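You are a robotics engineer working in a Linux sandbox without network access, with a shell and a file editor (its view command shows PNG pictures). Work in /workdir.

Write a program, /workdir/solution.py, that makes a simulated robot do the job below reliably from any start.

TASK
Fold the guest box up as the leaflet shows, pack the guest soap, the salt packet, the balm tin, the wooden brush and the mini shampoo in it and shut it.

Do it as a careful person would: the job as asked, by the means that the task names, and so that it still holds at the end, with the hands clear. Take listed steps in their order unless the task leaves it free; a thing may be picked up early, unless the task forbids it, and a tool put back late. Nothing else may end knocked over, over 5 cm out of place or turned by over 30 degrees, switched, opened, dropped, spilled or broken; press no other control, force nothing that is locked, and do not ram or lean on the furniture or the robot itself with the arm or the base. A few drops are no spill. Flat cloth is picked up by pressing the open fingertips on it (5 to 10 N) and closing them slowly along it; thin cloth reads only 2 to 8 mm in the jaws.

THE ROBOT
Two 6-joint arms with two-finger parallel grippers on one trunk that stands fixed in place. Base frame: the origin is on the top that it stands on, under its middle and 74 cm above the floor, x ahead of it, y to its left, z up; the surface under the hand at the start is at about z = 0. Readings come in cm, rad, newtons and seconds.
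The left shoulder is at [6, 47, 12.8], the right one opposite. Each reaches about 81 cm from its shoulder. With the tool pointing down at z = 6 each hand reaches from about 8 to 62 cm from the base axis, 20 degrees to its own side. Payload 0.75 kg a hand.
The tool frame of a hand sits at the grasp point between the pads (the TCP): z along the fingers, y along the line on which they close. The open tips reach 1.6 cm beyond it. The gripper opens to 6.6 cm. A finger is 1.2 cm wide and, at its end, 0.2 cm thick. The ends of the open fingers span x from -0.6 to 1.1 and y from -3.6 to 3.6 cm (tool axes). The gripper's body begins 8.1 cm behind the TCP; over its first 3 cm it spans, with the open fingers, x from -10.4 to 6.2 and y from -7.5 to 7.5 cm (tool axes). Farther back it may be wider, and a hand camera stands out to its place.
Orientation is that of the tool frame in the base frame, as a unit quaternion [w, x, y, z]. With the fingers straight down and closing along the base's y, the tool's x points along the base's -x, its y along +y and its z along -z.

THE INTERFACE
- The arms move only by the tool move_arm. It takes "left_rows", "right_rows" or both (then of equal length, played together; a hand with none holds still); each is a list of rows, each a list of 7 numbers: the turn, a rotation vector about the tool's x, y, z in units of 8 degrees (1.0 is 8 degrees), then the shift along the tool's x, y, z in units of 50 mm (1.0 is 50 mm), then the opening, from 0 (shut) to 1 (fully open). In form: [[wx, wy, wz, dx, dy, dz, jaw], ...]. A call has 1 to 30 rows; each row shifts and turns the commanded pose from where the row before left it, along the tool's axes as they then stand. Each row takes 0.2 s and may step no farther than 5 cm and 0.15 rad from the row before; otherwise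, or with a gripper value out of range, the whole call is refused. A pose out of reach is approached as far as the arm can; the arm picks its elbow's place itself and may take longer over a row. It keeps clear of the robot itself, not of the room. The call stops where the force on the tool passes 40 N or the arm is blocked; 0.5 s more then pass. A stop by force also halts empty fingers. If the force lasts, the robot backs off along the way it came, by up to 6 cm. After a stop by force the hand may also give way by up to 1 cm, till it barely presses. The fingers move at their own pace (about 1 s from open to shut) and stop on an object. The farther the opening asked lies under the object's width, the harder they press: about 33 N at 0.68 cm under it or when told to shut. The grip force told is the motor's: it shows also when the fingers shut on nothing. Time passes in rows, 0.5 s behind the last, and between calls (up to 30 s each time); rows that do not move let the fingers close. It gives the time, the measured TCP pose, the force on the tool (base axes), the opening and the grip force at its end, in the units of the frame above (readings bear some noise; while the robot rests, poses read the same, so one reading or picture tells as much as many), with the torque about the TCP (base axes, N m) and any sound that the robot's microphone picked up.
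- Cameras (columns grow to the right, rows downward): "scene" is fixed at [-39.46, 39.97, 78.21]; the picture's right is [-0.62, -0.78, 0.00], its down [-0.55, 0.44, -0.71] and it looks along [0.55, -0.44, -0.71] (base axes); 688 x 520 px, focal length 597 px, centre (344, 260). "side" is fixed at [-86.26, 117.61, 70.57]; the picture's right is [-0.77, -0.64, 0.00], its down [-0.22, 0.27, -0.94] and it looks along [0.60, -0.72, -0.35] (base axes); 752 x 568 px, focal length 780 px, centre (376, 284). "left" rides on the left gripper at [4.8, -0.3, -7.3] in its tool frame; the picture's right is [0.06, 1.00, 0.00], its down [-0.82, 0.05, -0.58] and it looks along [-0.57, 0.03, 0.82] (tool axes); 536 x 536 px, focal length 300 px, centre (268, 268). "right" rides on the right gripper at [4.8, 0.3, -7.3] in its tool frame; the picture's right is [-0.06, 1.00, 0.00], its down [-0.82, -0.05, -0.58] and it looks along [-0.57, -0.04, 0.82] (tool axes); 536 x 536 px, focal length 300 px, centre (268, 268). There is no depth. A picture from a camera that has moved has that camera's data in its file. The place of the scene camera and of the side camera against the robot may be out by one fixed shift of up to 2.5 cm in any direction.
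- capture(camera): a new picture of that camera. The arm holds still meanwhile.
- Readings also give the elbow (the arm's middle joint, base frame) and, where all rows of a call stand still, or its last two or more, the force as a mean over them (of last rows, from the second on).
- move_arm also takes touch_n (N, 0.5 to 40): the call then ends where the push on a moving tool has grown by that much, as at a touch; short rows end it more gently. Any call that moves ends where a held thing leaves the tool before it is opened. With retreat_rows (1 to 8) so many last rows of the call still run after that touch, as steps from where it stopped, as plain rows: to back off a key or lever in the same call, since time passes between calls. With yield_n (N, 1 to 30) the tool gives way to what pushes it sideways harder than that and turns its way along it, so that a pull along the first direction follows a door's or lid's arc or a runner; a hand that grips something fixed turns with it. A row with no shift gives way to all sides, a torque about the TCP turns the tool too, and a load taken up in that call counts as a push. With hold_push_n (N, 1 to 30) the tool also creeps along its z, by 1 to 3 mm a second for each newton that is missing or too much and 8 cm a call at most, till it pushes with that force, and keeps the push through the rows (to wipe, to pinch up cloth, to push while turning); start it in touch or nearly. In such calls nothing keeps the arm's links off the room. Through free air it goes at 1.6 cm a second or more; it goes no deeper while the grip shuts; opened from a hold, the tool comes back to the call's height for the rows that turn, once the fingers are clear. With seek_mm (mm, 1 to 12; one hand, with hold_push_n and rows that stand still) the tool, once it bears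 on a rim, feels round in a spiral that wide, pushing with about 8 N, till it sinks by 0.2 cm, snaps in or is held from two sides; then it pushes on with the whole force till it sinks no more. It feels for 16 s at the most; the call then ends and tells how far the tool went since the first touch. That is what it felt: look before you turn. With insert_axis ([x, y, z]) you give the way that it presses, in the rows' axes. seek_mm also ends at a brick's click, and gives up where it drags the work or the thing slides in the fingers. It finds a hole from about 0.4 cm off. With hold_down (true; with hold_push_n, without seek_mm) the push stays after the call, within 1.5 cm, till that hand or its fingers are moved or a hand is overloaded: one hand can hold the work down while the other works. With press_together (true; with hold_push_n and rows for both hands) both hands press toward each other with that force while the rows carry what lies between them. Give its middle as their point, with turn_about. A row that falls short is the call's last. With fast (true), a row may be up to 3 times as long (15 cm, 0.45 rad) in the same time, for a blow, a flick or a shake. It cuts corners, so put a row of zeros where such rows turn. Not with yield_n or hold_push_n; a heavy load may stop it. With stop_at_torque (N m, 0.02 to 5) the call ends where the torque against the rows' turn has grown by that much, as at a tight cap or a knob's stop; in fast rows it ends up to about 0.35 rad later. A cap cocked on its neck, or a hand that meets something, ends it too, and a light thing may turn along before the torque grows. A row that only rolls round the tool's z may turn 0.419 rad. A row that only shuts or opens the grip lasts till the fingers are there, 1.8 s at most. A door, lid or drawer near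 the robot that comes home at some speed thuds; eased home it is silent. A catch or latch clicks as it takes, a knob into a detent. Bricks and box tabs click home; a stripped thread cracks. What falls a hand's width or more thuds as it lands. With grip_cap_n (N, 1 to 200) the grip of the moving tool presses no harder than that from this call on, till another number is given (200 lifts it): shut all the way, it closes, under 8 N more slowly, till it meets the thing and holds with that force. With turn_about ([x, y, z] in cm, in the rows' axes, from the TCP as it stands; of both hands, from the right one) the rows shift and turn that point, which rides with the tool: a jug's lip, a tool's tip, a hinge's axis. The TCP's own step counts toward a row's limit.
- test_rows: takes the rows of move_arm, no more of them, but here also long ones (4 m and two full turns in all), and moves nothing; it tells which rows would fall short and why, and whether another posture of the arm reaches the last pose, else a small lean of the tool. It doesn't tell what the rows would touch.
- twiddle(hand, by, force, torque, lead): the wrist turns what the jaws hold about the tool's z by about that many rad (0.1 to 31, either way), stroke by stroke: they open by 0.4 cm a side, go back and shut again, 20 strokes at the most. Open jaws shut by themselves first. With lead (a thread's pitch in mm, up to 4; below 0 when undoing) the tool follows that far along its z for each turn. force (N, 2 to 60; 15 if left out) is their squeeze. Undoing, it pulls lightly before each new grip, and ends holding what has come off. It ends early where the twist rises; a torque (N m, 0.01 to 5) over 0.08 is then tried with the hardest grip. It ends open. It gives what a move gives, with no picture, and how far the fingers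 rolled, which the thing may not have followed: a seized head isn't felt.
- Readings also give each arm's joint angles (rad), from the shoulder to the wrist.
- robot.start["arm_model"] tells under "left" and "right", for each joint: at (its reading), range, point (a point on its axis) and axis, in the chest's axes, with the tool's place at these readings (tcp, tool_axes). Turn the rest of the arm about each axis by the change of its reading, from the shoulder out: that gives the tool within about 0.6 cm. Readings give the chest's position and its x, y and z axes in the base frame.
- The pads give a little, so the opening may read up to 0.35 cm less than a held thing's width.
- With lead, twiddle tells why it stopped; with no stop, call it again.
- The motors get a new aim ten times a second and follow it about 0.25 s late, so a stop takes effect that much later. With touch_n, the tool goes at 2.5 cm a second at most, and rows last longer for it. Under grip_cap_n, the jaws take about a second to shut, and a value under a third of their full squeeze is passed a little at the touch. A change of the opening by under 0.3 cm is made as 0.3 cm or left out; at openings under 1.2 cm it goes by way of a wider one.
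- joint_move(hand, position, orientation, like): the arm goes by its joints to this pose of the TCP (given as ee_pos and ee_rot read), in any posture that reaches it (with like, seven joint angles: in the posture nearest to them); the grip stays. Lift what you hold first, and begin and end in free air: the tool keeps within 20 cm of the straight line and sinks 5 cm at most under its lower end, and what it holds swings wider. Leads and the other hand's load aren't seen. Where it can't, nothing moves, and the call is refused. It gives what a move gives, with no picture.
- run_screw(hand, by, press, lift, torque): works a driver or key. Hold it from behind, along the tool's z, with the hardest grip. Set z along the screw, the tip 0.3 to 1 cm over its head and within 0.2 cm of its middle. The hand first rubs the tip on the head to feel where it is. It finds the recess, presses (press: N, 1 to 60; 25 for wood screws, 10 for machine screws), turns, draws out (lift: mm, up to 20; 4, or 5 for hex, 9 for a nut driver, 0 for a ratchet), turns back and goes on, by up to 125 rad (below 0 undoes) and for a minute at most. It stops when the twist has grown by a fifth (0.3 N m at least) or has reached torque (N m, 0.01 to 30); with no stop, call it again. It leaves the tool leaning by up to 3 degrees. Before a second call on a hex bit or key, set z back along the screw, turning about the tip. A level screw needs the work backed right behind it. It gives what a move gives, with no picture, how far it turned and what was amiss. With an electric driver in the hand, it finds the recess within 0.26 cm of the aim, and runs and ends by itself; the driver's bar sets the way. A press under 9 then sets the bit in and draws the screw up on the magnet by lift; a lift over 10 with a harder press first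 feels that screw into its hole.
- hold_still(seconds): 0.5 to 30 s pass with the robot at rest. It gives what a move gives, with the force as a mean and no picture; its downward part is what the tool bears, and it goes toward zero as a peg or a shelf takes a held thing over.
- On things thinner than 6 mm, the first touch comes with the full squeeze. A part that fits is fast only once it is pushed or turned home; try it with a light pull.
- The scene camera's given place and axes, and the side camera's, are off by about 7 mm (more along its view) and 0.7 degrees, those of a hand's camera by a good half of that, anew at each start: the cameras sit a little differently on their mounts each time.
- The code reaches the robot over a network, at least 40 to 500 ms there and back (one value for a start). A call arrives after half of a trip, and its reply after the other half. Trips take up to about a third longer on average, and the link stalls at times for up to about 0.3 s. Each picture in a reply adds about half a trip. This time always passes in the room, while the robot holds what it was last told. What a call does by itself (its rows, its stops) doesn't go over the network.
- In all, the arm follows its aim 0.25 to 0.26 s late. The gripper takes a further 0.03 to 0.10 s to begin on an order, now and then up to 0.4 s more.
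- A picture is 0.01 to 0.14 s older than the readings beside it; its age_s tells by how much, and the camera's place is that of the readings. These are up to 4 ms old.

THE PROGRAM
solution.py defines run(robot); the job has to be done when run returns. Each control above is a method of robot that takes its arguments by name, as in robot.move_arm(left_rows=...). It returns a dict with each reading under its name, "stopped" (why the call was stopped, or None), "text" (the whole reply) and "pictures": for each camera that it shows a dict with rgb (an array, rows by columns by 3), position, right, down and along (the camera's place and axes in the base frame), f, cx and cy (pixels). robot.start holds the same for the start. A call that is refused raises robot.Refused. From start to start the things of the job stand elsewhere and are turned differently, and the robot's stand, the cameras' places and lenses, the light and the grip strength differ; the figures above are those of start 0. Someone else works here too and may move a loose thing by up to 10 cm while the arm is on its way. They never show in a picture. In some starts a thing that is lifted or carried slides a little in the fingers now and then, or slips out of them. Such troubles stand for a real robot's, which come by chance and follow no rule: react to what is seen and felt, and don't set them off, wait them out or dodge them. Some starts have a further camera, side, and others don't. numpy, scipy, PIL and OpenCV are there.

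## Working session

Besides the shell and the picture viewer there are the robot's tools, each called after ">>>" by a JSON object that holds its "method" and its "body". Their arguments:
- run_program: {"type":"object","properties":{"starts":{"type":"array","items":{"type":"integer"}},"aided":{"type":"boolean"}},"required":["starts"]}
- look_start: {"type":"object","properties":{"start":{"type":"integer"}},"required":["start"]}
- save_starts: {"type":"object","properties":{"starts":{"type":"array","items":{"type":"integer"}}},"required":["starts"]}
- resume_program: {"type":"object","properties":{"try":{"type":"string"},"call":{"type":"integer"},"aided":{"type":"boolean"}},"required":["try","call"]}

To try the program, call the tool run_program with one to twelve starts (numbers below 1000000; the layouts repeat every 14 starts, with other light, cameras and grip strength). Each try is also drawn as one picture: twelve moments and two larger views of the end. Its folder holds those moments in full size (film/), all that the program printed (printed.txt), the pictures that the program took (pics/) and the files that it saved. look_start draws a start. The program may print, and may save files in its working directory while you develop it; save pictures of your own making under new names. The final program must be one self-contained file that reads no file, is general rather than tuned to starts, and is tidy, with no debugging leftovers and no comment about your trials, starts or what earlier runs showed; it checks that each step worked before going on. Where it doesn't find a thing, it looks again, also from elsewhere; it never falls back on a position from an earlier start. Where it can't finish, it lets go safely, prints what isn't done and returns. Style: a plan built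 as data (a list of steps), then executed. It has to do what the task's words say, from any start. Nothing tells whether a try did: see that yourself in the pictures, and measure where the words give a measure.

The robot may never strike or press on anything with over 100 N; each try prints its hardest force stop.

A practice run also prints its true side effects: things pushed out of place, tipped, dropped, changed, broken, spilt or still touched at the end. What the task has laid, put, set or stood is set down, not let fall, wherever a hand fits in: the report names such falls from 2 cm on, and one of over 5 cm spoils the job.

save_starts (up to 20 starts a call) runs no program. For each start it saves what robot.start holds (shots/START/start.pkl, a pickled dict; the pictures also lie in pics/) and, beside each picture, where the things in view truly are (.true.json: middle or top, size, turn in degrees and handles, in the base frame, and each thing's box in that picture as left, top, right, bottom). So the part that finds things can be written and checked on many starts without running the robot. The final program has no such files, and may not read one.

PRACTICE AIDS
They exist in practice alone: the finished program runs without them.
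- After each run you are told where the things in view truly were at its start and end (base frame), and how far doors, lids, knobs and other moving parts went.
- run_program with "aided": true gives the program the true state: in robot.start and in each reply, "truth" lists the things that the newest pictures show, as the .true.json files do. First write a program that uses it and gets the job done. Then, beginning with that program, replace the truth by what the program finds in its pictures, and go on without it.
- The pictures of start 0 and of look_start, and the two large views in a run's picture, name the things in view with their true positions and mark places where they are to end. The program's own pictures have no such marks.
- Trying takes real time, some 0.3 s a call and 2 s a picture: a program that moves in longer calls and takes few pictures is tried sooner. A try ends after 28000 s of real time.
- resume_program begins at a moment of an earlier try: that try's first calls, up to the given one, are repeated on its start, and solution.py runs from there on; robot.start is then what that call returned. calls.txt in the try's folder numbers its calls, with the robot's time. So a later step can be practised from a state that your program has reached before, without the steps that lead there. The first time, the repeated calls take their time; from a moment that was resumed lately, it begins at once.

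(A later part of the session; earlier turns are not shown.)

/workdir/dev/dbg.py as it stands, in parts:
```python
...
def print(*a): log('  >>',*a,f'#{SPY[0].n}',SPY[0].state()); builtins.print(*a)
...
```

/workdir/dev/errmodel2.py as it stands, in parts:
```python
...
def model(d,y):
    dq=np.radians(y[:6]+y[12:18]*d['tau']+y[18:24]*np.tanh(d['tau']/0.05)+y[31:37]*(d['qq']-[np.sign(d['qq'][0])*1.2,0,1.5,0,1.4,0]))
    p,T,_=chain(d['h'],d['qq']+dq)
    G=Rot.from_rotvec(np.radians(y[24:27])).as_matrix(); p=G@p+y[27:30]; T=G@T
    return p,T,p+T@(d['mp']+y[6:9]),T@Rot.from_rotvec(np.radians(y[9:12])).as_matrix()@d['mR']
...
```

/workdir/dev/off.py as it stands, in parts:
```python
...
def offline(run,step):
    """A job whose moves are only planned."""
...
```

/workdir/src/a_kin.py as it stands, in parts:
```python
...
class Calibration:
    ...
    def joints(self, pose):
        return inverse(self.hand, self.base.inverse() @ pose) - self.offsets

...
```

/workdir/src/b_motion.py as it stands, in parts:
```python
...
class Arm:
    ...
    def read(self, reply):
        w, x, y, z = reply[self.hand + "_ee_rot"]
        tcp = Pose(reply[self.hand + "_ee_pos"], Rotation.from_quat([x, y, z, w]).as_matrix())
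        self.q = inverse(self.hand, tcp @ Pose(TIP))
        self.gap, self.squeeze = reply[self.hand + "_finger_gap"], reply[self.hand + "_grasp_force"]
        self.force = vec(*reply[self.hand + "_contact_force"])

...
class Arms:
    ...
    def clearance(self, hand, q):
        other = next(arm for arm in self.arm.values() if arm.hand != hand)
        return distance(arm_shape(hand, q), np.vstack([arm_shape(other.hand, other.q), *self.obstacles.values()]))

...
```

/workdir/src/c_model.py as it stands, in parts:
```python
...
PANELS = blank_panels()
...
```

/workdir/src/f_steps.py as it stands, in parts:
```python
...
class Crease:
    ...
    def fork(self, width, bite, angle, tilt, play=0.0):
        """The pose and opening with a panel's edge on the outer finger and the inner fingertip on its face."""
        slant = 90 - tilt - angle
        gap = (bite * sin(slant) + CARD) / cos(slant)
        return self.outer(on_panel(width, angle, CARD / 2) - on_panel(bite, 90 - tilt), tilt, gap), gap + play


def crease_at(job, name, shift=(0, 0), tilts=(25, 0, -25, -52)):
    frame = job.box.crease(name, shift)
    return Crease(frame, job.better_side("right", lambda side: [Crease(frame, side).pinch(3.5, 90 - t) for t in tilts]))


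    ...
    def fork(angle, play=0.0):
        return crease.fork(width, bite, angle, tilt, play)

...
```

```bash
cd /workdir && cat src/a_kin.py src/b_motion.py
```

```text
import re
from contextlib import suppress
from functools import cache
from itertools import permutations, product, takewhile

import cv2
import numpy as np
from scipy.ndimage import map_coordinates
from scipy.optimize import least_squares
from scipy.spatial.distance import cdist
from scipy.spatial.transform import Rotation

# Lengths are in cm. Angles are in degrees, except joint angles and rotation vectors.

HANDS = ("left", "right")


# ---------------------------------------------------------------- geometry

def vec(*values):
    return np.array(values, float)


def unit(v):
    v = np.asarray(v, float)
    return v / np.linalg.norm(v)


def sin(angle):
    return np.sin(np.radians(angle))


def cos(angle):
    return np.cos(np.radians(angle))


def wrap(angle, period=360.0):
    return (angle + period / 2) % period - period / 2


def heading(v):
    return np.degrees(np.arctan2(v[1], v[0]))


def from_rotvec(v):
    return cv2.Rodrigues(np.asarray(v, float))[0]


def to_rotvec(matrix):
    return Rotation.from_matrix(matrix).as_rotvec()


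def turn(axis, angle):
    return from_rotvec(unit(axis) * np.radians(angle))


X, Y, Z = np.eye(3)


class Pose:
    """A rigid transform: a place p and a matrix of axes R."""

    def __init__(self, p=(0, 0, 0), R=np.eye(3)):
        self.p, self.R = np.array(p, float), R

    def __matmul__(self, other):
        if isinstance(other, Pose):
            return Pose(self.p + self.R @ other.p, self.R @ other.R)
        return np.asarray(other, float) @ self.R.T + self.p

    def inverse(self):
        return Pose(-self.R.T @ self.p, self.R.T)

    def shifted(self, shift):
        return Pose(self.p + shift, self.R)

    def toward(self, other, share):
        spin = from_rotvec(to_rotvec(self.R.T @ other.R) * share)
        return Pose(self.p + (other.p - self.p) * share, self.R @ spin)


def on_table(x, y, yaw):
    return Pose((x, y, 0), turn(Z, yaw))


def hinged(point, axis, angle):
    R = turn(axis, angle)
    return Pose(point - R @ point, R)


def axes(along, camera_side):
    """Tool axes with the fingers pointing along one direction and the camera on a given side."""
    z = unit(along)
    y = unit(np.cross(z, camera_side))
    return np.column_stack([np.cross(y, z), y, z])


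# ---------------------------------------------------------------- arm kinematics

SHOULDER = {"left": vec(6, 47, 12.82), "right": vec(6, -47, 12.82)}
UPPER_ARM, FOREARM = vec(5.955, 0, 30), 30.0
TIP = vec(0.35, 0, 1.6)                 # the middle between the fingertips, from the TCP
WRIST = vec(0, 0, -20) - TIP            # the wrist's centre, from that middle
FLANGE = np.column_stack([-Z, Y, X])
JOINT_LOW = vec(-3.0, -1.8, 0.25, -3.0, 0.2, -3.0)
JOINT_HIGH = vec(3.04, 1.2, 3.08, 3.0, 2.17, 3.0)


def arm_chain(hand, q):
    """The elbow's place and the fingertip pose at these joint angles."""
    waist = from_rotvec(Z * q[0])
    elbow = SHOULDER[hand] + waist @ from_rotvec(Y * q[1]) @ UPPER_ARM
    fore = waist @ from_rotvec(Y * (q[1] + q[2] - np.pi / 2))
    R = fore @ from_rotvec(X * q[3]) @ from_rotvec(Y * q[4]) @ from_rotvec(X * q[5]) @ FLANGE
    return elbow, Pose(elbow + fore[:, 0] * FOREARM - R @ WRIST, R)


def forward(hand, q):
    return arm_chain(hand, q)[1]


def inverse(hand, pose):
    """Joint angles for a fingertip pose; out of reach, those of the stretched arm."""
    w = pose @ WRIST - SHOULDER[hand]
    upper = np.linalg.norm(UPPER_ARM)
    reach = np.clip(np.linalg.norm(w), 2, upper + FOREARM - 1e-6)
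    lift = np.arccos((upper ** 2 + reach ** 2 - FOREARM ** 2) / (2 * upper * reach))
    bend = np.arccos((reach ** 2 - upper ** 2 - FOREARM ** 2) / (2 * upper * FOREARM))
    rise = np.arctan2(w[2], np.hypot(w[0], w[1])) + lift
    waist = np.arctan2(w[1], w[0])
    shoulder = np.arctan2(UPPER_ARM[2], UPPER_ARM[0]) - rise
    M = (from_rotvec(Z * waist) @ from_rotvec(Y * (bend - rise))).T @ pose.R @ FLANGE.T
    return vec(waist, shoulder, np.pi / 2 - shoulder - rise + bend, np.arctan2(M[1, 0], -M[2, 0]),
               np.arccos(np.clip(M[0, 0], -1, 1)), np.arctan2(M[0, 1], M[0, 2]))


MOUNT = {"left": Pose((4.8, -0.3, -7.3) - TIP, from_rotvec((-0.490, -0.462, 1.459))),
         "right": Pose((4.8, 0.3, -7.3) - TIP, from_rotvec((-0.469, -0.498, 1.574)))}
ERROR_SPREAD = np.r_[np.radians([0.8, 0.6, 0.8, 3, 3, 3]), [0.7, 0.7, 0.5], np.radians([0.3] * 3),
                     [0.7] * 3, np.radians([0.25] * 3)]


class Calibration:
    """How an arm differs from its readings: joint offsets, its base's place, its camera's mount."""

    def __init__(self, hand, values=np.zeros(18)):
        self.hand, self.values = hand, values
        self.offsets = values[:6]
        tilt = from_rotvec(values[9:12])
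        self.base = Pose(SHOULDER[hand] - tilt @ SHOULDER[hand] + values[6:9], tilt)
        self.mount = Pose(MOUNT[hand].p + values[12:15], from_rotvec(values[15:]) @ MOUNT[hand].R)

    def pose(self, q):
        return self.base @ forward(self.hand, q + self.offsets)

    def joints(self, pose):
        return inverse(self.hand, self.base.inverse() @ pose) - self.offsets

    def camera(self, q):
        return self.pose(q) @ self.mount


# ---------------------------------------------------------------- motion

class Failure(Exception):
    """A step did not work."""


FULL_GAP = 6.59
JAW_STEP = 0.31                         # the least change of the opening that the gripper makes directly
JOINT_STIFFNESS = vec(150, 225, 280, 75, 200, 10) * 100     # N cm per rad
WAIT = ()


class Load:
    """A force that the hand is to exert, at a point given in the fingertip frame."""

    def __init__(self, force=(0, 0, 0), point=(0, 0, 0)):
        self.force, self.point = vec(*force), vec(*point)

    def deflection(self, hand, q):
        here = forward(hand, q) @ self.point
        levers = np.array([forward(hand, q + 1e-5 * e) @ self.point - here for e in np.eye(6)]) / 1e-5
        return levers @ self.force / JOINT_STIFFNESS


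UNLOAD = Load()


def slack(hand, q, loaded):
    """How far each joint sags under the arm's weight, and how far its friction holds it back."""
    lever = np.linalg.norm((forward(hand, q) @ (0.8 * WRIST) - SHOULDER[hand])[:2])
    return (np.radians([0, 0.027 * lever, 0.33, 0, 0, 0]),
            np.radians([0.11, 0.4 if loaded else 0.025 * lever, 0.48, 0.17, 0.32, 0.1]))


def rows_along(aims):
    """The rows that lead from each aim (a TCP pose and a jaw opening) to the next."""
    steps = [(a.inverse() @ b, jaw) for (a, _), (b, jaw) in zip(aims, aims[1:])]
    return [np.r_[np.degrees(to_rotvec(step.R)) / 8, step.p / 5, np.clip(jaw / FULL_GAP, 0, 1)].tolist()
            for step, jaw in steps]


def rows_between(a, b, pace, spin=0.115):
    travel = max(np.linalg.norm(a.p - b.p), np.linalg.norm(a @ -TIP - b @ -TIP))
    return max(1, int(np.ceil(max(travel / pace, np.linalg.norm(to_rotvec(a.R.T @ b.R)) / spin))))


# Spheres (x, y, z, radius) that stand for a hand, in its fingertip frame, and for the robot's fixed parts.
HAND_SHAPE = np.array([(0, 2.5, -1, 1.3), (0, -2.5, -1, 1.3), (0, 3, -5, 2.5), (0, -3, -5, 2.5), (0, 6, -10, 2.3),
                       (0, -6, -10, 2.3), (4.2, 0, -9, 2.3), (-8.5, 0, -13.7, 3.4), (0, 0, -14, 4), (*WRIST, 4)])
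ROBOT_SHAPE = np.vstack([np.linspace((0, 0, 0, 5), (0, 0, 10, 4), 4), np.linspace((0, 0, 10, 3), (-16, 0, 58, 3), 17),
                         *(np.linspace((6, y, 0, 9.5), (6, y, 13, 9.5), 3) for y in (47, -47)),
                         *((-7, y, 3, 8) for y in (47, -47))])


def arm_shape(hand, q):
    elbow, pose = arm_chain(hand, q)
    return np.vstack([np.c_[pose @ HAND_SHAPE[:, :3], HAND_SHAPE[:, 3]], np.linspace((*(pose @ WRIST), 4), (*elbow, 4), 7)])


def joint_travel(a, b):
    return np.linalg.norm((a - b) * (3, 3, 2, 1, 1, 1))


def distance(a, b):
    return (cdist(a[:, :3], b[:, :3]) - a[:, 3:] - b[:, 3]).min()


class Arm:
    def __init__(self, hand, reply):
        self.hand = hand
        self.model = Calibration(hand)
        self.read(reply)
        self.jaw = self.gap
        self.resume()

    def read(self, reply):
        w, x, y, z = reply[self.hand + "_ee_rot"]
        tcp = Pose(reply[self.hand + "_ee_pos"], Rotation.from_quat([x, y, z, w]).as_matrix())
        self.q = inverse(self.hand, tcp @ Pose(TIP))
        self.gap, self.squeeze = reply[self.hand + "_finger_gap"], reply[self.hand + "_grasp_force"]
        self.force = vec(*reply[self.hand + "_contact_force"])

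    def resume(self):
        """Take the measured posture as the commanded one, as the robot does after a stop."""
        self.sent, self.wanted, self.trend, self.load = self.q, self.q, np.zeros(6), UNLOAD

    @property
    def pose(self):
        return self.model.pose(self.q)

    @property
    def goal(self):
        return self.model.pose(self.wanted)

    @property
    def aim(self):
        return forward(self.hand, self.sent) @ Pose(-TIP)

    def reaches(self, pose, margin=0.0):
        q = self.model.joints(pose)
        return bool(np.all(q > JOINT_LOW + margin) and np.all(q < JOINT_HIGH - margin))

    def aims_to(self, q, jaw, load):
        """The aims that lead to q. Each joint is sent on by what sag, friction and the load take away."""
        sag, friction = slack(self.hand, q, load is not UNLOAD)
        if load is not self.load and q is self.wanted:
            self.trend = np.zeros(6)
        self.trend = np.clip(self.trend + (q - self.wanted) / np.radians(0.1), -1, 1)
        before = self.aim
        self.wanted, self.load = q, load
        if abs(jaw - self.jaw) > JAW_STEP:
            self.jaw = jaw if jaw > 2 * JAW_STEP else 0.0
        self.sent = q - sag + friction * self.trend + load.deflection(self.hand, q)
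        shares = np.linspace(0, 1, rows_between(before, self.aim, 4.8, 0.145) + 1)[1:]
        return [(before.toward(self.aim, share), self.jaw) for share in shares]

    def track(self, way, pace):
        """A way lists poses, jaw openings, loads, or tuples of these. Gives (joints, jaw, load) for each row."""
        pose, q, jaw, load, track = self.goal, self.wanted, self.jaw, self.load, []
        for station in way:
            postures = [q]
            for part in station if isinstance(station, tuple) else (station,):
                if isinstance(part, Load):
                    load = part
                elif isinstance(part, Pose):
                    between = [pose.toward(part, s) for s in np.linspace(0, 1, rows_between(pose, part, pace) + 1)[1:]]
                    if not all(map(self.reaches, between)):
                        raise Failure(f"the {self.hand} hand cannot reach {part.p.round(1)}")
                    pose, postures = part, [self.model.joints(p) for p in between]
                else:
                    jaw = part
            track += [(posture, jaw, load) for posture in postures]
            q = postures[-1]
        return track


class Arms:
    """Both arms, moved by true fingertip poses."""

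    def __init__(self, robot):
        self.robot = robot
        self.arm = {hand: Arm(hand, robot.start) for hand in HANDS}
        self.reply = robot.start
        self.obstacles = {"robot": ROBOT_SHAPE}

    def __getitem__(self, hand):
        return self.arm[hand]

    def note(self, reply):
        self.reply = reply
        for arm in self.arm.values():
            arm.read(reply)

    def anchor(self, hand, aim=None):
        """Rows are relative; this fixes the commanded pose that they start from."""
        aim = aim or self.arm[hand].aim
        x, y, z, w = Rotation.from_matrix(aim.R).as_quat().tolist()
        self.note(self.robot.joint_move(hand=hand, position=aim.p.tolist(), orientation=[w, x, y, z]))

    def clearance(self, hand, q):
        other = next(arm for arm in self.arm.values() if arm.hand != hand)
        return distance(arm_shape(hand, q), np.vstack([arm_shape(other.hand, other.q), *self.obstacles.values()]))

    def free(self, hand, pose, room=1.0):
        arm = self.arm[hand]
        return arm.reaches(pose, 0.03) and self.clearance(hand, arm.model.joints(pose)) > room

    def allows(self, hand, poses):
        """Whether the robot's own guard against meeting itself lets the hand take the poses (rows 10 and on)."""
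        arm = self.arm[hand]
        postures = [arm.model.joints(pose) for pose in poses]
        aims = [(forward(hand, q) @ Pose(-TIP), arm.jaw) for q in (*np.linspace(arm.sent, postures[0], 10), *postures)]
        return not re.search(r"short: row[^(]*\d\d", self.robot.test_rows(**{hand + "_rows": rows_along(aims)})["text"])

    def nearest(self, hand, choices):
        """From the first list of poses in which any is free, the one that the hand comes to soonest."""
        arm = self.arm[hand]
        for poses in choices:
            poses = [pose for pose in poses if self.free(hand, pose, 1.8)]
            if poses:
                return min(poses, key=lambda pose: joint_travel(arm.model.joints(pose), arm.wanted))
        raise Failure(f"the {hand} hand has no room")

    def route(self, hand, pose):
        """A way through free air to the pose, made of stretches that are straight in the joints."""
        arm = self.arm[hand]
        ends = [arm.wanted, arm.model.joints(pose)]
        lane = np.arctan2(-SHOULDER[hand][1], 10)
        stops = ends + [
            np.r_[waist, inverse(hand, Pose(SHOULDER[hand] + spot, axes(-Z, -X)))[1:5], end[5]]
            for waist in (ends[0][0], ends[1][0], lane) for spot in ((27, 0, 4), (42, 0, 2), (24, 0, 20)) for end in ends]
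        room = [min(2.0, self.clearance(hand, q)) for q in ends] + [2.0] * len(stops)
        lowest = min(9, *(forward(hand, q).p[2] for q in ends)) - 0.5

        def travel(chain):
            return sum(joint_travel(stops[a], stops[b]) + 0.1 for a, b in zip(chain, chain[1:]))

        @cache
        def free(a, b):
            shares = np.linspace(0, 1, 3 + int(8 * travel((a, b))))
            return all(self.clearance(hand, q) > min(room[a], room[b]) - 0.3 and forward(hand, q).p[2] > lowest
                       for q in stops[a] + np.outer(shares, stops[b] - stops[a]))

        chains = sorted(((0, *via, 1) for count in range(3) for via in permutations(range(2, len(stops)), count)), key=travel)
        chain = next((chain for chain in chains if all(map(free, chain, chain[1:]))), None)
        if chain is None or not arm.reaches(pose):
            raise Failure(f"the {hand} hand has no free way to {pose.p.round(1)}")
        fine = [arm.model.pose(q) for a, b in zip(chain, chain[1:]) for q in np.linspace(stops[a], stops[b], 150)]
        way = [fine[0]]
        for here, ahead in zip(fine[1:], fine[2:]):
            if rows_between(way[-1], ahead, 3.0) > 1:
                way.append(here)
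        return way[1:] + [pose]

    def rest(self, seconds):
        self.note(self.robot.hold_still(seconds=seconds))

    def move(self, ways, pace=3.0, **options):
        """Play the hands' ways together. Returns whether they ran to their ends."""
        tracks = {hand: self.arm[hand].track(way, pace) for hand, way in ways.items()}
        aims = {hand: [(self.arm[hand].aim, self.arm[hand].jaw)] for hand in ways}
        for hand, track in tracks.items():
            aims[hand] += [aim for state in track for aim in self.arm[hand].aims_to(*state)]
        length = max(map(len, aims.values()), default=0)
        for own in aims.values():
            own += own[-1:] * (length - len(own))
        done = 0
        while done < length - 1:
            rows = {hand + "_rows": rows_along(own[done:done + 31]) for hand, own in aims.items()}
            self.note(self.robot.move_arm(**rows, **options))
            idle = [arm for hand, arm in self.arm.items() if hand not in ways and self.reply["stopped"]]
            for arm in idle:
                arm.sent = arm.q
            emptied = re.search(r"row (\d+).*held thing left", self.reply["text"])
            if emptied:
                done += int(emptied.group(1))
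                self.move({arm.hand: [WAIT] for arm in idle})
                for hand, own in aims.items():
                    self.anchor(hand, own[done][0])
            elif self.reply["stopped"] or "out of reach" in self.reply["text"]:
                for hand in ways:
                    self.arm[hand].resume()
                return False
            else:
                done += 30
        return True
```

```bash
cd /workdir && cat src/e_job.py src/f_steps2.py src/f_steps3.py; cat tmp/b.py; cat dev/dbg.py
```

```text
# ---------------------------------------------------------------- the robot and what it knows

PARKED = {"left": vec(-0.9, -0.55, 1.55, 0, 1.9, 0), "right": vec(0.9, -0.55, 1.55, 0, 1.9, 0)}


class Job:
    def __init__(self, robot):
        self.arms = Arms(robot)
        self.box = None
        self.doubt = {}                 # the creases that have been worked since the last look, with their ranges
        self.scene_camera = None
        self.rear = None                # the x of the table's rear edge
        self.surveys = []               # the pictures for the calibration
        self.attempt = 0                # how often the present step has failed
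        self.overview = {}              # TopViews of the table, by the spot looked at

    def picture(self, name):
        view = View(name, self.arms.robot.capture(camera=name)["pictures"][name], self.arms.arm.get(name))
        if name == "scene" and self.scene_camera:
            view.camera = self.scene_camera
        return view

    def move(self, hand, *way, **options):
        if not self.arms.move({hand: way}, **options):
            raise Failure(f"the {hand} arm was stopped")

    def fly(self, hand, pose, jaw=WAIT):
        self.move(hand, jaw, *self.arms.route(hand, pose))

    def parked(self, hand):
        return joint_travel(self.arms[hand].wanted, PARKED[hand]) < 0.2

    def park(self, hand):
        if not self.parked(hand):
            self.fly(hand, self.arms[hand].model.pose(PARKED[hand]))

    def expect_card(self, hand):
        if not 0.08 < self.arms[hand].gap < 1.4:
            raise Failure(f"the {hand} hand missed the card")

    def better_side(self, hand, poses):
        """The side (1 or -1) for the hand's camera on which poses(side) leave the arm the most room."""
        def room(side):
            postures = np.array([self.arms[hand].model.joints(pose) for pose in poses(side)])
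            return min(10 * (postures - JOINT_LOW).min(), 10 * (JOINT_HIGH - postures).min(),
                       10 * (3 - abs(np.diff(postures, axis=0)).max()), *(self.arms.clearance(hand, q) for q in postures))

        return max((1, -1), key=room)

    def view_from(self, hand, place, target, tops=range(0, 360, 20)):
        """A picture of a target from a place, or from as near to that as there is room."""
        shifts = sorted(product(range(-16, 17, 4), range(-16, 17, 4), (0, 6)), key=np.linalg.norm)
        choices = ([looking(hand, vec(*shift) + place, target, turn(Z, top) @ X) for top in tops] for shift in shifts)
        self.move(hand, FULL_GAP, *self.arms.route(hand, self.arms.nearest(hand, choices)), WAIT, WAIT)
        return self.picture(hand)

    def assume(self, angles):
        self.box = Box(self.box.place, self.box.angles | angles)

    def look(self, spot=(0, 0), spread=1.5):
        """Measure the box's place, and the angles that are in doubt, from over a spot in its frame."""
        target = self.box.pose @ (*spot, 0)
        height = max(26, self.box.crease("flap").p[2] + 16)
        views = [self.view_from("right", target + height * Z, target), self.picture("scene")]
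        self.box, self.doubt = fit_box(views, self.box, self.doubt, spread), {}

    def withdraw(self, hand):
        """Set down or let go what the hand holds, and draw the hand back."""
        arm = self.arms[hand]
        self.arms.move({hand: [UNLOAD]})
        if arm.gap > 1.8 and arm.squeeze > 5 and arm.jaw == 0:
            self.arms.move({hand: [arm.goal.shifted(Z * (0.7 - arm.goal.p[2]))]}, pace=0.3, touch_n=10)
        back = arm.goal @ Pose(-5 * Z)
        way = takewhile(arm.reaches, (back, back.shifted(5 * Z))) if arm.goal.p[2] < 14 else ()
        self.arms.move({hand: [min(FULL_GAP, arm.gap + 1.5), WAIT, WAIT, *way]}, grip_cap_n=200)
        self.arms.anchor(hand)

    def recover(self):
        """After a step has failed: free the hands and look anew."""
        for hand in HANDS[::-1]:
            self.withdraw(hand)
        for hand in HANDS:
            self.park(hand)
        if self.box is None or not (self.doubt or any(self.box.angles.values())):
            self.box = find_blank(self.picture("scene"))
        else:
            self.box = fit_box([self.picture("scene")], self.box, self.doubt, spread=4)
            self.look()


# ---------------------------------------------------------------- packing

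SPOTS = [(16, 24), (32, -44), (36, 26), (22, -56), (22, 4), (2, 22), (28, 44), (50, 24), (46, -44), (13, -15), (24, -28),
         (0, -30), (48, 46), (0, 8)]
SEEN = 0.48                             # a match above this is the thing itself


def look_down(job, spot, height):
    """Gives the hand on the spot's side of the table, and its TopView from over the spot."""
    hand, other = HANDS if spot[1] > -7 else HANDS[::-1]
    if np.linalg.norm(job.arms[other].goal.p[:2] - spot) < 35:
        job.park(other)
    return hand, TopView(job.view_from(hand, (*spot, height), (*spot, 1)))


def locate(job, thing, last_seen=()):
    """Search for a thing. Gives a hand that is now over it, and its place as that hand sees it."""
    searched = []

    def likely_spots():
        yield from last_seen
        for _ in range(2):
            for spot in [None] * bool(job.overview) + [spot for spot in SPOTS if spot not in job.overview]:
                if spot:
                    job.overview[spot] = look_down(job, spot, 37)[1]
                place, match = thing.find(job.overview.values(), apart_from=searched)
                if match > 0.38:
                    yield place[:2]
            job.overview.clear()

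    for spot in likely_spots():
        for _ in range(3):
            hand, top = look_down(job, spot, 23)
            place, match = thing.find([top], spot, 14)
            if match > SEEN and np.linalg.norm(place[:2] - spot) < 3:
                return hand, place
            searched.append(spot)
            if match < 0.4 or np.linalg.norm(place[:2] - spot) < 1:
                break
            spot = place[:2]
    raise Failure(f"the {thing.name} is not to be seen")


def grips(job, hand, thing, lying, goal):
    """Pairs of fingertip poses for taking a thing and setting it down that have room, the handiest first."""
    arms, found = job.arms, []
    tilts = (15, 25, 8) if hand == "left" else (0, 15, -15, 25)
    for lean, tilt, yaw in product((0, 10, -10) + (18, -18) * (not thing.wide), tilts, range(0, 360, 20 if thing.round else 180)):
        tool = Pose(0.55 * Z, axes(-Z * cos(tilt) - X * sin(tilt), X))
        put = (goal @ on_table(0, 0, 0 if hand == "left" else 180) @ tool).shifted(CARD * Z)
        lift = max(0, (thing.width / 2 + 0.8) * sin(abs(lean)) - 0.3)
        take = (lying @ on_table(0, 0, yaw) @ hinged(0.8 * Z, X, lean) @ tool).shifted(lift * Z)
        if all(arms.free(hand, pose, 0.6) for pose in (take, take.shifted(8 * Z), put)):
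            q = arms[hand].model.joints(take)
            by_wall = max(0, (arm_shape(hand, q) @ (1, 0, 0, 1)).max() - (job.rear + TABLE_DEPTH - 14))
            slant = 0.4 * abs(lean) + 0.15 * abs(tilt - tilts[0])
            found.append((slant + abs(q[5]) + by_wall - min(3, arms.clearance(hand, q)), take, put))
    return [(take, put) for _, take, put in sorted(found, key=lambda grip: grip[0])]


def allowed_grip(job, hand, thing, lying, goal):
    """The first grip that the robot allows with a margin, which grows with each failed attempt."""
    inward = (0.4 + job.attempt / 2) * unit((SHOULDER[hand] - lying.p) * (1, 1, 0))
    return next(((take, put) for take, put in grips(job, hand, thing, lying, goal)
                 if job.arms.allows(hand, [take.shifted(inward + z * Z) for z in range(9, -1, -1)])), None)


def nudge(job, hand, thing, lying, goal):
    """Slide a thing under a fingertip to where the hand can take it; a narrow one only lengthwise, lest it tip."""
    for distance, way in product((4, 7, 10, 13), range(0, 360, 30 if thing.wide else 180)):
        end = lying @ Pose(turn(Z, way) @ X * distance)
        if np.all((end.p > TABLE[0] + 5)[:2] & (end.p < TABLE[2] - 5)[:2]) and allowed_grip(job, hand, thing, end, goal):
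            # The hand may lean only toward its camera, which lifts the long side of its body over what stands near.
            sides = [turn(Z, yaw) @ X for yaw in range(0, 360, 10)]
            top = job.arms.nearest(hand, ([Pose(lying.p + 2.3 * Z, axes(-Z * cos(tilt) - side * sin(tilt), side))
                                           for side in sides] for tilt in range(0, 51, 5)))
            job.fly(hand, top.shifted(7 * Z), 0.0)
            top = top.shifted(Z * (touch_down(job, hand, top) - 0.35))
            end = top.shifted(end.p - lying.p + unit(end.p - lying.p))
            job.move(hand, top, end, end.shifted(7 * Z), pace=0.8)
            return [end.p[:2]]
    raise Failure(f"there is no room to take the {thing.name}")


def carry(job, hand, thing, lying, take, put, confirmed):
    """Bring a thing into the box, if it still lies where it was seen. Gives the spots at which it may be afterward."""
    arm = job.arms[hand]

    def held():
        return abs(arm.gap - thing.width) < 0.9

    job.fly(hand, take.shifted(8 * Z), FULL_GAP)
    job.move(hand, take.shifted(4.5 * Z))
    place, match = thing.find([TopView(job.picture(hand))], lying.p[:2], 4)
    moved = np.linalg.norm(place[:2] - lying.p[:2]) > 1
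    if moved and match > SEEN or not confirmed and (moved or match < 0.25):
        return [lying.p[:2]]
    job.move(hand, (take.shifted(2.5 * Z), min(FULL_GAP, thing.width + 1.8)), take, WAIT, 0.0, WAIT, WAIT, pace=0.6)
    if not held():
        job.move(hand, FULL_GAP, WAIT, take.shifted(8 * Z))
        return [lying.p[:2]]
    job.move(hand, take.shifted(2 * Z), take.shifted(8 * Z))
    job.fly(hand, put.shifted(7.5 * Z))
    if not held():
        return np.linspace(put.p[:2], take.p[:2], 4)
    job.move(hand, put.shifted(2.5 * Z), WAIT)
    if held() and not job.arms.move({hand: [put, WAIT]}, pace=0.5):
        job.arms.anchor(hand)
    job.move(hand, arm.gap + 0.8, WAIT, arm.goal.shifted(Z), put.shifted(9 * Z))
    return [put.p[:2]]


def pack(job, thing, slot):
    """Lay a thing at its slot in the box, lengthwise along the front wall."""
    goal, last_seen = job.box.pose @ Pose((*slot, 0)), ()
    for _ in range(7):
        hand, place = locate(job, thing, last_seen)
        askew = 0 if thing.round else abs(wrap(place[2] - job.box.place[2], 180))
        if max(np.linalg.norm(place[:2] - goal.p[:2]) / 1.2, askew / 15) < 1 + job.attempt / 2:
            return
        job.park(HANDS[hand == "left"])
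        lying = on_table(*place)
        grip = allowed_grip(job, hand, thing, lying, goal)
        confirmed = any(np.linalg.norm(place[:2] - spot) < 0.7 for spot in last_seen)
        last_seen = carry(job, hand, thing, lying, *grip, confirmed) if grip else nudge(job, hand, thing, lying, goal)
    raise Failure(f"the {thing.name} does not stay in its place")


# ---------------------------------------------------------------- shutting

LID_RANGES = {"back": (0, 93), "lid": (0, 95)}


class Lid:
    """Poses for the open right hand at the lid's edge. Angles are the lid's against the table: 180 is shut."""

    gap = 6.5

    def __init__(self, box):
        self.crease = Crease(box.crease("back", (-1, 0)), 1)
        self.angle = box.angles["back"] + box.angles["lid"]
        self.tucked = self.angle > 168

    def under(self, angle, back=None, play=0.0):
        """The outer finger lies against the lid's printed face."""
        tilt = min(157 - angle, 50)
        back = back or min(angle * 0.8 if angle < 50 else angle - 10, 90)
        tip = on_panel(5.33, back) + on_panel(17.44, angle, 0.15 + play) - on_panel(2.2, max(angle, 90 - tilt))
        return self.crease.outer(tip, tilt, self.gap)

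    def over(self, angle, out, down=2.3):
        """The outer finger lies on the lid; the inner one is out beyond its edge and down along the flap."""
        slope = angle + np.degrees(np.arcsin((down + 0.2) / self.gap))
        return self.crease.inner(5.33 * Z + on_panel(17.29 + out, angle, -down), 180 - slope, self.gap)


def swing_lid(job):
    """Swing the lid over till its flap hangs above the front wall. The left hand steadies the box."""
    lid = Lid(job.box)
    steady = job.box.pose @ Pose((3.0, -8.82, 3.2), axes(-Z * cos(40) - X * sin(40), X))
    touch = 0.15 + 2.3 / np.tan(np.radians(job.box.angles["flap"]))
    job.doubt |= LID_RANGES
    if lid.tucked:
        return
    if lid.angle > 121:
        job.fly("right", lid.over(lid.angle - 25, 3), lid.gap)
        job.move("right", lid.over(lid.angle - 10, 2), lid.over(min(lid.angle, 156), 1.5))
    else:
        approach = [lid.crease.outer(vec(x, 0, z), tilt, lid.gap) for x, z, tilt in ((27.5, 9, 20), (27.5, 2, 40), (24.5, -1, 50))]
        if lid.angle > 12:
            first = lid.under(lid.angle, job.box.angles["back"], 0.9)
            approach = [first @ Pose(-7 * Z), first]
        job.fly("right", approach[0], lid.gap)
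        job.fly("left", steady.shifted(7 * Z), 4.0)
        job.move("left", steady, 0.0, WAIT, WAIT)
        job.move("right", *approach[1:], *map(lid.under, np.arange(120, lid.angle - 1, -5)[::-1]))
        job.move("right", lid.over(122, 3), lid.over(122, touch - 0.4), pace=1.0)
        job.arms.rest(4)
        job.move("left", 3.0, WAIT, WAIT, steady @ Pose(-12 * Z))
    angles = np.linspace(np.clip(lid.angle, 124, 156), 156, 9)
    job.move("right", *(lid.over(angle, touch - (156 - angle) / 80) for angle in angles))


def tuck_flap(job):
    """Bend the flap in behind the front wall and lower the lid. The left hand backs the box."""
    lid, box = Lid(job.box), job.box.pose
    if lid.tucked:
        job.fly("right", lid.over(165, 0.7, 0.0), lid.gap)
        return
    back, R = box.R @ Y, axes(-Z * cos(30) - X * sin(30), Y)
    stop = box @ Pose((-1, 10.6, 4.2), R)
    way = [box @ Pose(p, R) for p in ((21, -4, 12), (17, 4, 10), (10, 6, 8.5), (6, 9.5, 7.5), (1, 11.6, 6))]
    if job.parked("left"):
        job.fly("left", way[0])
    job.move("left", 0.0, *way, stop.shifted(0.8 * back), stop, WAIT)
    for out, force in ((0.8, 0), (0.1, 3), (-0.5, 5)):
        job.arms.move({"right": [lid.over(156, out + 0.3), (lid.over(156, out), Load(force * back)), WAIT],
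                       "left": [Load(-force * back)]})
    for angle in (162, 167, 171):
        job.move("right", lid.over(angle - 2, -0.5), lid.over(angle, -0.5), WAIT)
    job.arms.move({"right": [(lid.over(171, 0.6, 2.2), UNLOAD), lid.over(172, 0.8, 1.5), WAIT], "left": [UNLOAD]})
    job.move("left", stop.shifted(0.8 * back), *way[:0:-1])
    job.move("right", lid.over(174, 0.7, 0.8))


def press_lid(job):
    lid = Lid(job.box)
    for angle, down in ((177, 0.0), (181, -0.4), (182, -0.6)):
        job.move("right", lid.over(angle - 1, 0.7, down + 0.2), lid.over(angle, 0.7, down), WAIT)
    job.arms.rest(8)
    job.move("right", job.arms["right"].goal.shifted(12 * Z))
    job.park("left")
    job.assume({"back": 90, "lid": 90, "flap": 88})
    del job.doubt["back"]
    job.look()
    if Lid(job.box).angle < 174:
        job.doubt |= LID_RANGES
        raise Failure("the lid does not stay shut")


exec(open('/workdir/dev/off.py').read())
for run in ('126_start55','126_start54','126_start63','126_start61'):
  job=offline(run,25); print(run,job.box.place,job.rear,job.arms['right'].model.values[:9])
  for sh in (5,3,1):
    c=crease_at(job,'left wing',(0,sh),(45,20,0,-30)); first,gap=c.fork(PANELS['left wing'].width,1.9,0,45,2.0)
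    q=job.arms['right'].model.joints(first); print('  ',sh,c.side,first.p,'clear %.1f'%job.arms.clearance('right',q),forward('right',q)@vec(4.2,0,-9),forward('right',q)@vec(-8.5,0,-13.7))
import pickle, builtins, os, traceback, time, base64, zlib
np.set_printoptions(precision=2,suppress=True,linewidth=220)
_log=open('log.txt','w')
def log(*a): builtins.print(*a,file=_log,flush=True)
def print(*a): log('  >>',*a,f'#{SPY[0].n}',SPY[0].state()); builtins.print(*a)
SPY=[None]
def fm(v,n=1): return ' '.join(f'{x:.{n}f}' for x in v)
LOC={'back wall':(0,9.15),'front wall':(0,-9.15),'right side':(9.64,0),'left side':(-9.64,0)}
TN={'right side':'right wall','left side':'left wall','front wall':'front','wall top':'rim','inner wall':'inner','back wall':'back','lid flap':'flap','right lid wing':'right wing','left lid wing':'left wing'}
AB={'right wall':'RS','left wall':'LS','front':'FW','rim':'WT','inner':'IW','back':'BW','lid':'L','flap':'LF','right wing':'RW','left wing':'LW','right back ear':'RBE','left back ear':'LBE','right front ear':'RFE','left front ear':'LFE'}
class Spy:
    def __init__(s,robot,n=0):
        s.r=robot; s.start=robot.start; s.Refused=robot.Refused; s.n=n; s.T={}; s.seen=set(); s.note(robot.start)
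    def note(s,r,fresh=True):
        if fresh: s.seen=set()
        for t in r.get('truth') or []: s.T[t['name']]=t; s.seen.add(t['name'])
    def pose(s):
        t=s.T['guest box']; a=[(0,0)]; b=[t['centre'][:2]]
        for n in s.seen:
            if n[10:] in LOC: a.append(LOC[n[10:]]); b.append(s.T[n]['pivot'][:2])
        if len(a)<3: return vec(*b[0],t['yaw'])
        if 'guest box' not in s.seen: a,b=a[1:],b[1:]
        a=np.array(a)@[1,1j]; b=np.array(b)@[1,1j]; th=np.angle(((b-b.mean())*np.conj(a-a.mean())).sum()); c=b.mean()-a.mean()*np.exp(1j*th)
        return vec(c.real,c.imag,np.degrees(th))
    def angles(s): return {TN.get(n[10:],n[10:]):s.T[n]['now'] for n in sorted(s.seen) if 'now' in s.T[n]}
    def state(s):
        if 'guest box' not in s.T: return ''
        t=s.T['guest box']; A=s.angles(); old=s.__dict__.setdefault('old',{})
        ch=[n for n in A if abs(A[n]-old.get(n,0))>1.2]; old.update({n:A[n] for n in ch})
        return (f"| {fm(s.pose())} "+(f"tilt {t['tilt']} " if t['tilt'] else '') if 'guest box' in s.seen else '| ')+' '.join(f"{AB[n]}={A[n]:.0f}" for n in ch)
    def __getattr__(s,name):
        def call(**kw):
            try: r=getattr(s.r,name)(**kw)
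            except s.r.Refused as e: log('   REFUSED',name,str(e)[:200]); raise
            s.n+=1
            if name=='test_rows':
                if 'short' in r['text']: log('     test',r['text'][22:75])
                return r
            s.note(r,name!='capture')
            if name!='capture':
                extra=[l for l in r['text'].split('\n') if not l.startswith(('time','left_','right_','chest','left joints','right joints','stops so far'))]
                if extra: log(f'   !! #{s.n}',[e[:170] for e in extra])
            return r
        return call
_move=Arms.move
VERBOSE=[]; FRAME=[Pose()]
def _logged(s,ways,*a,**k):
    ok=_move(s,ways,*a,**k); F=FRAME[0].inverse()
    for i,h in enumerate(ways if VERBOSE or not ok else []):
        A=s[h]
        log(f"  #{s.robot.n} {h[0]} at",fm(F@A.pose.p),'err',fm(F.R@(A.pose.p-A.goal.p)),'F',fm(F.R@A.force,0),'gap',A.gap,round(s.reply[h+'_grasp_force']),s.robot.state() if i==0 else '')
    return ok
Arms.move=_logged
_picture=Job.picture
def _saved(job,name):
    v=_picture(job,name); spy=job.arms.robot
    cv2.imwrite(f'c{spy.n:03d}_{name}.png',v.rgb[...,::-1])
    META[spy.n]=dict(name=name,f=v.f,c=v.centre,p=v.camera.p,R=v.camera.R,q=getattr(v,'q',None),T={n:spy.T[n] for n in spy.seen},all=dict(spy.T),G=GAUGE[0],place=spy.pose() if 'guest box' in spy.T else None,angles=spy.angles(),box=job.box and (job.box.place,job.box.angles))
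    return v
META={}; GAUGE=[vec(0,0,0)]
Job.picture=_saved
def flat(P): return vec(*P.p[:2],heading(P.R[:,0]))
def compare(job):
    spy=job.arms.robot
    if not job.box: return ''
    if 'guest box' not in spy.T: return 'est '+fm(job.box.place)+' '+' '.join(f'{AB[n]}={a:.0f}' for n,a in job.box.angles.items() if abs(a)>1 and not 86<a<93)
    A=spy.angles()
    return 'd '+fm(flat((on_table(*GAUGE[0])@on_table(*spy.pose())).inverse()@job.box.pose),2)+' '+' '.join(f'{AB[n]}{job.box.angles[n]-A[n]:+.0f}' for n in A if n!='rim' and abs(job.box.angles[n]-A[n])>2.5)+' '+spy.state()
def plain(o):
    if isinstance(o,Pose): return ('Pose',o.p,o.R)
    if isinstance(o,Box): return ('Box',o.place,o.angles)
    if isinstance(o,dict): return {k:plain(v) for k,v in o.items()}
    return o
def rich(o):
    if isinstance(o,tuple) and len(o) and isinstance(o[0],str) and o[0] in ('Pose','Box'): return globals()[o[0]](*o[1:])
    if isinstance(o,dict): return {k:rich(v) for k,v in o.items()}
    return o
def dump(job):
    return dict(job=plain({k:v for k,v in job.__dict__.items() if k not in ('arms','surveys','overview')}),obst=job.arms.obstacles,G=GAUGE[0],n=job.arms.robot.n,T=job.arms.robot.T,
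        arms={h:dict(values=A.model.values,sent=A.sent,wanted=A.wanted,trend=A.trend,jaw=A.jaw,load=None if A.load is UNLOAD else (A.load.force,A.load.point)) for h,A in job.arms.arm.items()})
def restore(job,d):
    job.__dict__.update(rich(d['job'])); job.arms.obstacles=d['obst']|{'robot':ROBOT_SHAPE}|({'wall':wall_shape(job.rear+TABLE_DEPTH)} if job.rear else {}); GAUGE[0]=d['G']; spy=job.arms.robot; spy.n=d['n']
    if spy.T: spy.T=d['T']|spy.T
    for h,a in d['arms'].items():
        A=job.arms[h]; A.model=Calibration(h,a['values']); A.sent,A.wanted,A.trend,A.jaw=a['sent'],a['wanted'],a['trend'],a['jaw']; A.load=UNLOAD if a['load'] is None else Load(*a['load'])
        job.arms.anchor(h)
def after(name,note):
    f=globals()[name]
    def g(job,*a,**k):
        r=f(job,*a,**k); log('   ',name,f'#{job.arms.robot.n}',note(job,r,*a)); return r
    globals()[name]=g
    for _,acts in PLAN: acts[:]=[tuple(g if e is f else e for e in s) for s in acts]
def thing_truth(job,th,frame=None):
    t=job.arms.robot.T.get(th.name)
    if not t: return ''
    e=flat((frame or job.box.pose).inverse()@on_table(*GAUGE[0])@on_table(*t['centre'][:2],t['yaw']))
    return f"true {fm(e[:2])} {wrap(e[2],180):.0f}"+(f" tilt {t['tilt']} z {t['centre'][2]}" if t['tilt'] else '')
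after('prise',lambda job,r,*a:compare(job))
after('locate',lambda job,r,th,*a:f"{r[0]} {fm(r[1])} "+thing_truth(job,th,on_table(*r[1])))
after("carry",lambda job,r,h,th,lying,take,put,*a:f"z {fm(take.R[2],2)} n{len(r)} "+thing_truth(job,th))
after('nudge',lambda job,r,h,th,*a:thing_truth(job,th,Pose()))
STATES=[]; STATE=None; FIRST=0; LAST=99; LOUD=()
class Enough(Exception): pass
_recover=Job.recover
def _rec(job): _recover(job); log('   recovered',f'#{job.arms.robot.n}',compare(job))
Job.recover=_rec
_run=run; _init=Job.__init__
def _init2(job,robot):
    _init(job,robot); JOB.append(job)
    if STATE: restore(job,pickle.loads(zlib.decompress(base64.b64decode(STATE))))
Job.__init__=_init2; JOB=[]; FRAMES={}
def run(robot):
    global FIRST,STATE
    if STATES: _,FIRST,STATE=min(STATES,key=lambda e:abs(e[0]-robot.start['time']))
    spy=SPY[0]=Spy(robot); S={}; begun=[]
    def wrapped(k,action):
        def act(job,*a):
            if k<FIRST and not begun: return
            begun.append(k); S[k+100*(begun.count(k)-1)]=pickle.dumps(dump(job)); VERBOSE[:]=[1]*(k in LOUD); n=spy.n
            if k>LAST: raise Enough
            FRAME[0]=job.box.crease(FRAMES[k]) if k in FRAMES else job.box.pose if k in LOUD else Pose()
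            action(job,*a)
            if action is calibrate and 'guest box' in spy.T: GAUGE[0]=flat(job.box.pose@on_table(*spy.pose()).inverse()); log('  gauge',fm(GAUGE[0],2),round(job.rear,1),[len(m[0]) for v,m in job.surveys[-1][1]])
            if spy.n>n: log(f"{k} #{spy.n} {action.__name__[:10]}",*[getattr(e,'name',e) for e in a if isinstance(e,(str,Thing))],compare(job))
        return act
    k=0
    for _,acts in PLAN:
        for i,(f,*a) in enumerate(acts): acts[i]=(wrapped(k,f),*a); k+=1
    try: _run(spy); S[99]=pickle.dumps(dump(JOB[0])); log('END',round(JOB[0].arms.reply['time']))
    except Enough: pass
    except Exception: log(traceback.format_exc())
    pickle.dump(S,open('states.pkl','wb')); pickle.dump(META,open('meta.pkl','wb'))
```

```bash
cd /workdir && cat > tmp/b.py <<'E'
exec(open('/workdir/dev/off.py').read())
for run in ('126_start55','126_start54','126_start63','126_start61','126_start57','126_start58'):
  job=offline(run,25); print(run,job.box.place,job.rear)
  for sh in (5,5.8):
   out=[]
   for tilt in (45,42,39,36):
    c=crease_at(job,'left wing',(0,sh),(tilt,20,0,-30)); first,gap=c.fork(PANELS['left wing'].width,1.9,0,tilt,2.0)
    q=job.arms['right'].model.joints(first); out.append('%d %.1f g%.1f'%(c.side,job.arms.clearance('right',q),gap))
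   print('  ',sh,out)
E
python3 tmp/b.py; cat src/c_model.py
```

```text
126_start55 [ 12.83 -15.36  90.61] -8.69999999999984
   5 ['1 0.8 g4.3', '1 1.0 g4.6', '1 1.2 g4.8', '1 1.5 g5.1']
   5.8 ['1 1.3 g4.3', '1 1.5 g4.6', '1 1.7 g4.8', '1 2.0 g5.1']
126_start54 [ 10.11 -16.99  90.32] -14.599999999999923
   5 ['1 3.5 g4.3', '1 3.6 g4.6', '1 3.8 g4.8', '1 4.0 g5.1']
   5.8 ['1 4.1 g4.3', '1 4.3 g4.6', '1 4.4 g4.8', '1 4.6 g5.1']
126_start63 [ 12.56 -15.62  90.16] -9.099999999999845
   5 ['1 2.1 g4.3', '1 2.3 g4.6', '1 2.5 g4.8', '1 2.8 g5.1']
   5.8 ['1 2.7 g4.3', '1 2.9 g4.6', '1 3.1 g4.8', '1 3.4 g5.1']
126_start61 [ 12.69 -15.09  89.99] -9.299999999999848
   5 ['1 2.9 g4.3', '1 3.0 g4.6', '1 3.2 g4.8', '1 3.5 g5.1']
   5.8 ['1 3.5 g4.3', '1 3.6 g4.6', '1 3.8 g4.8', '1 4.0 g5.1']
126_start57 [ 12.59 -15.28  90.21] -8.299999999999834
   5 ['1 1.9 g4.3', '1 2.0 g4.6', '1 2.2 g4.8', '1 2.4 g5.1']
   5.8 ['1 2.4 g4.3', '1 2.5 g4.6', '1 2.7 g4.8', '1 2.9 g5.1']
126_start58 [ 12.5  -15.23  89.7 ] -8.299999999999834
   5 ['1 2.0 g4.3', '1 2.1 g4.6', '1 2.4 g4.8', '1 2.6 g5.1']
   5.8 ['1 2.6 g4.3', '1 2.7 g4.6', '1 2.9 g4.8', '1 3.2 g5.1']
# ---------------------------------------------------------------- the box

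CARD = 0.3
WALL = 5.31                             # from the base's creases to the top of the walls


class Panel:
    """A panel of the flat blank. Its first and last corner lie on the crease that joins it to its parent."""

    def __init__(self, parent, corners, cut):
        self.parent, self.cut = parent, cut     # cut: the corners at which a cut edge begins
        self.corners = np.c_[corners, np.full(len(corners), CARD / 2)]
        middle = (self.corners[0] + self.corners[-1]) / 2
        across = unit(np.cross(self.corners[-1] - self.corners[0], Z))
        outward = across * np.sign((self.corners.mean(0) - middle) @ across)
        self.crease = Pose(middle, turn(Z, heading(outward)))
        self.width = ((self.corners - middle) @ outward).max()


def blank_panels():
    def strip(parent, near, far, cut=(0, 2)):
        return Panel(parent, [near, far, far * vec(-1, 1), near * vec(-1, 1)], cut)

    panels = {"base": strip(None, (9.64, -9.15), (9.64, 9.15), ()),
              "front": strip("base", (9.64, -9.15), (9.64, -14.46)),
              "rim": strip("front", (9.37, -14.46), (9.37, -15.13)),
              "inner": strip("rim", (9.37, -15.13), (9.08, -20.25), (0, 1, 2)),
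              "back": strip("base", (9.64, 9.15), (9.64, 14.48)),
              "lid": strip("back", (9.2, 14.48), (9.2, 31.77), ()),
              "flap": strip("lid", (8.68, 31.77), (7.53, 36.2), (0, 1, 2))}
    for side, mirror in (("right ", vec(1, 1)), ("left ", vec(-1, 1))):
        wall = [(9.64, -8.83), (14.95, -8.83), (14.95, 8.83), (9.64, 8.83)] * mirror
        ear = [(14.76, 8.83), (14.76, 12.8), (13.73, 14.83), (9.9, 14.83), (9.9, 8.83)] * mirror
        wing = [(9.2, 14.99), (10.42, 15.36), (11.81, 16.71), (12.86, 18.32), (13.68, 19.97), (13.68, 29.22),
                (9.2, 31.03)] * mirror
        panels[side + "wall"] = Panel("base", wall, (1,))
        panels[side + "back ear"] = Panel(side + "wall", ear, (0, 1))
        panels[side + "front ear"] = Panel(side + "wall", ear * (1, -1), (0, 1))
        panels[side + "wing"] = Panel("lid", wing, range(6))
    return panels


PANELS = blank_panels()


class Box:
    """The state of the box: the base's place (x, y, yaw) and the angle of each crease."""

    def __init__(self, place, angles=None):
        self.place = vec(*place)
        self.pose = on_table(*place)
        self.angles = dict.fromkeys(PANELS, 0.0) | (angles or {})
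        self.angles["rim"] = self.angles["inner"]       # the rim's two creases are taken to bend alike
        self.frames = {None: self.pose}

    def frame(self, name):
        """The transform that takes a panel from the flat blank to where it is now."""
        if name not in self.frames:
            panel, angle = PANELS[name], self.angles[name]
            parent = self.frame(panel.parent)
            self.frames[name] = parent @ hinged(panel.crease.p, -panel.crease.R[:, 1], angle) if angle else parent
        return self.frames[name]

    def crease(self, name, shift=(0, 0)):
        """A frame on a panel's crease, shifted from its middle: x points out over the unfolded panel, z up."""
        return self.frame(PANELS[name].parent) @ PANELS[name].crease.shifted((*shift, 0))

    def patches(self, eye):
        """The polygons to be seen from a point, with their colour: 1 for printed faces, 0 for cut edges."""
        faces, edges = [], []
        for name, panel in PANELS.items():
            corners, normal = self.frame(name) @ panel.corners, self.frame(name).R[:, 2]
            skin = normal * np.copysign(CARD / 2, (eye - corners[0]) @ normal)
            faces.append((corners + skin, 1))
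            if normal[2] < 0.8:
                both = np.vstack([corners + skin, corners[::-1] - skin])
                edges += [(both[[k, k + 1, -k - 2, -k - 1]], 0) for k in panel.cut if min(corners[k:k + 2, 2]) > 2]
        return faces + edges
```

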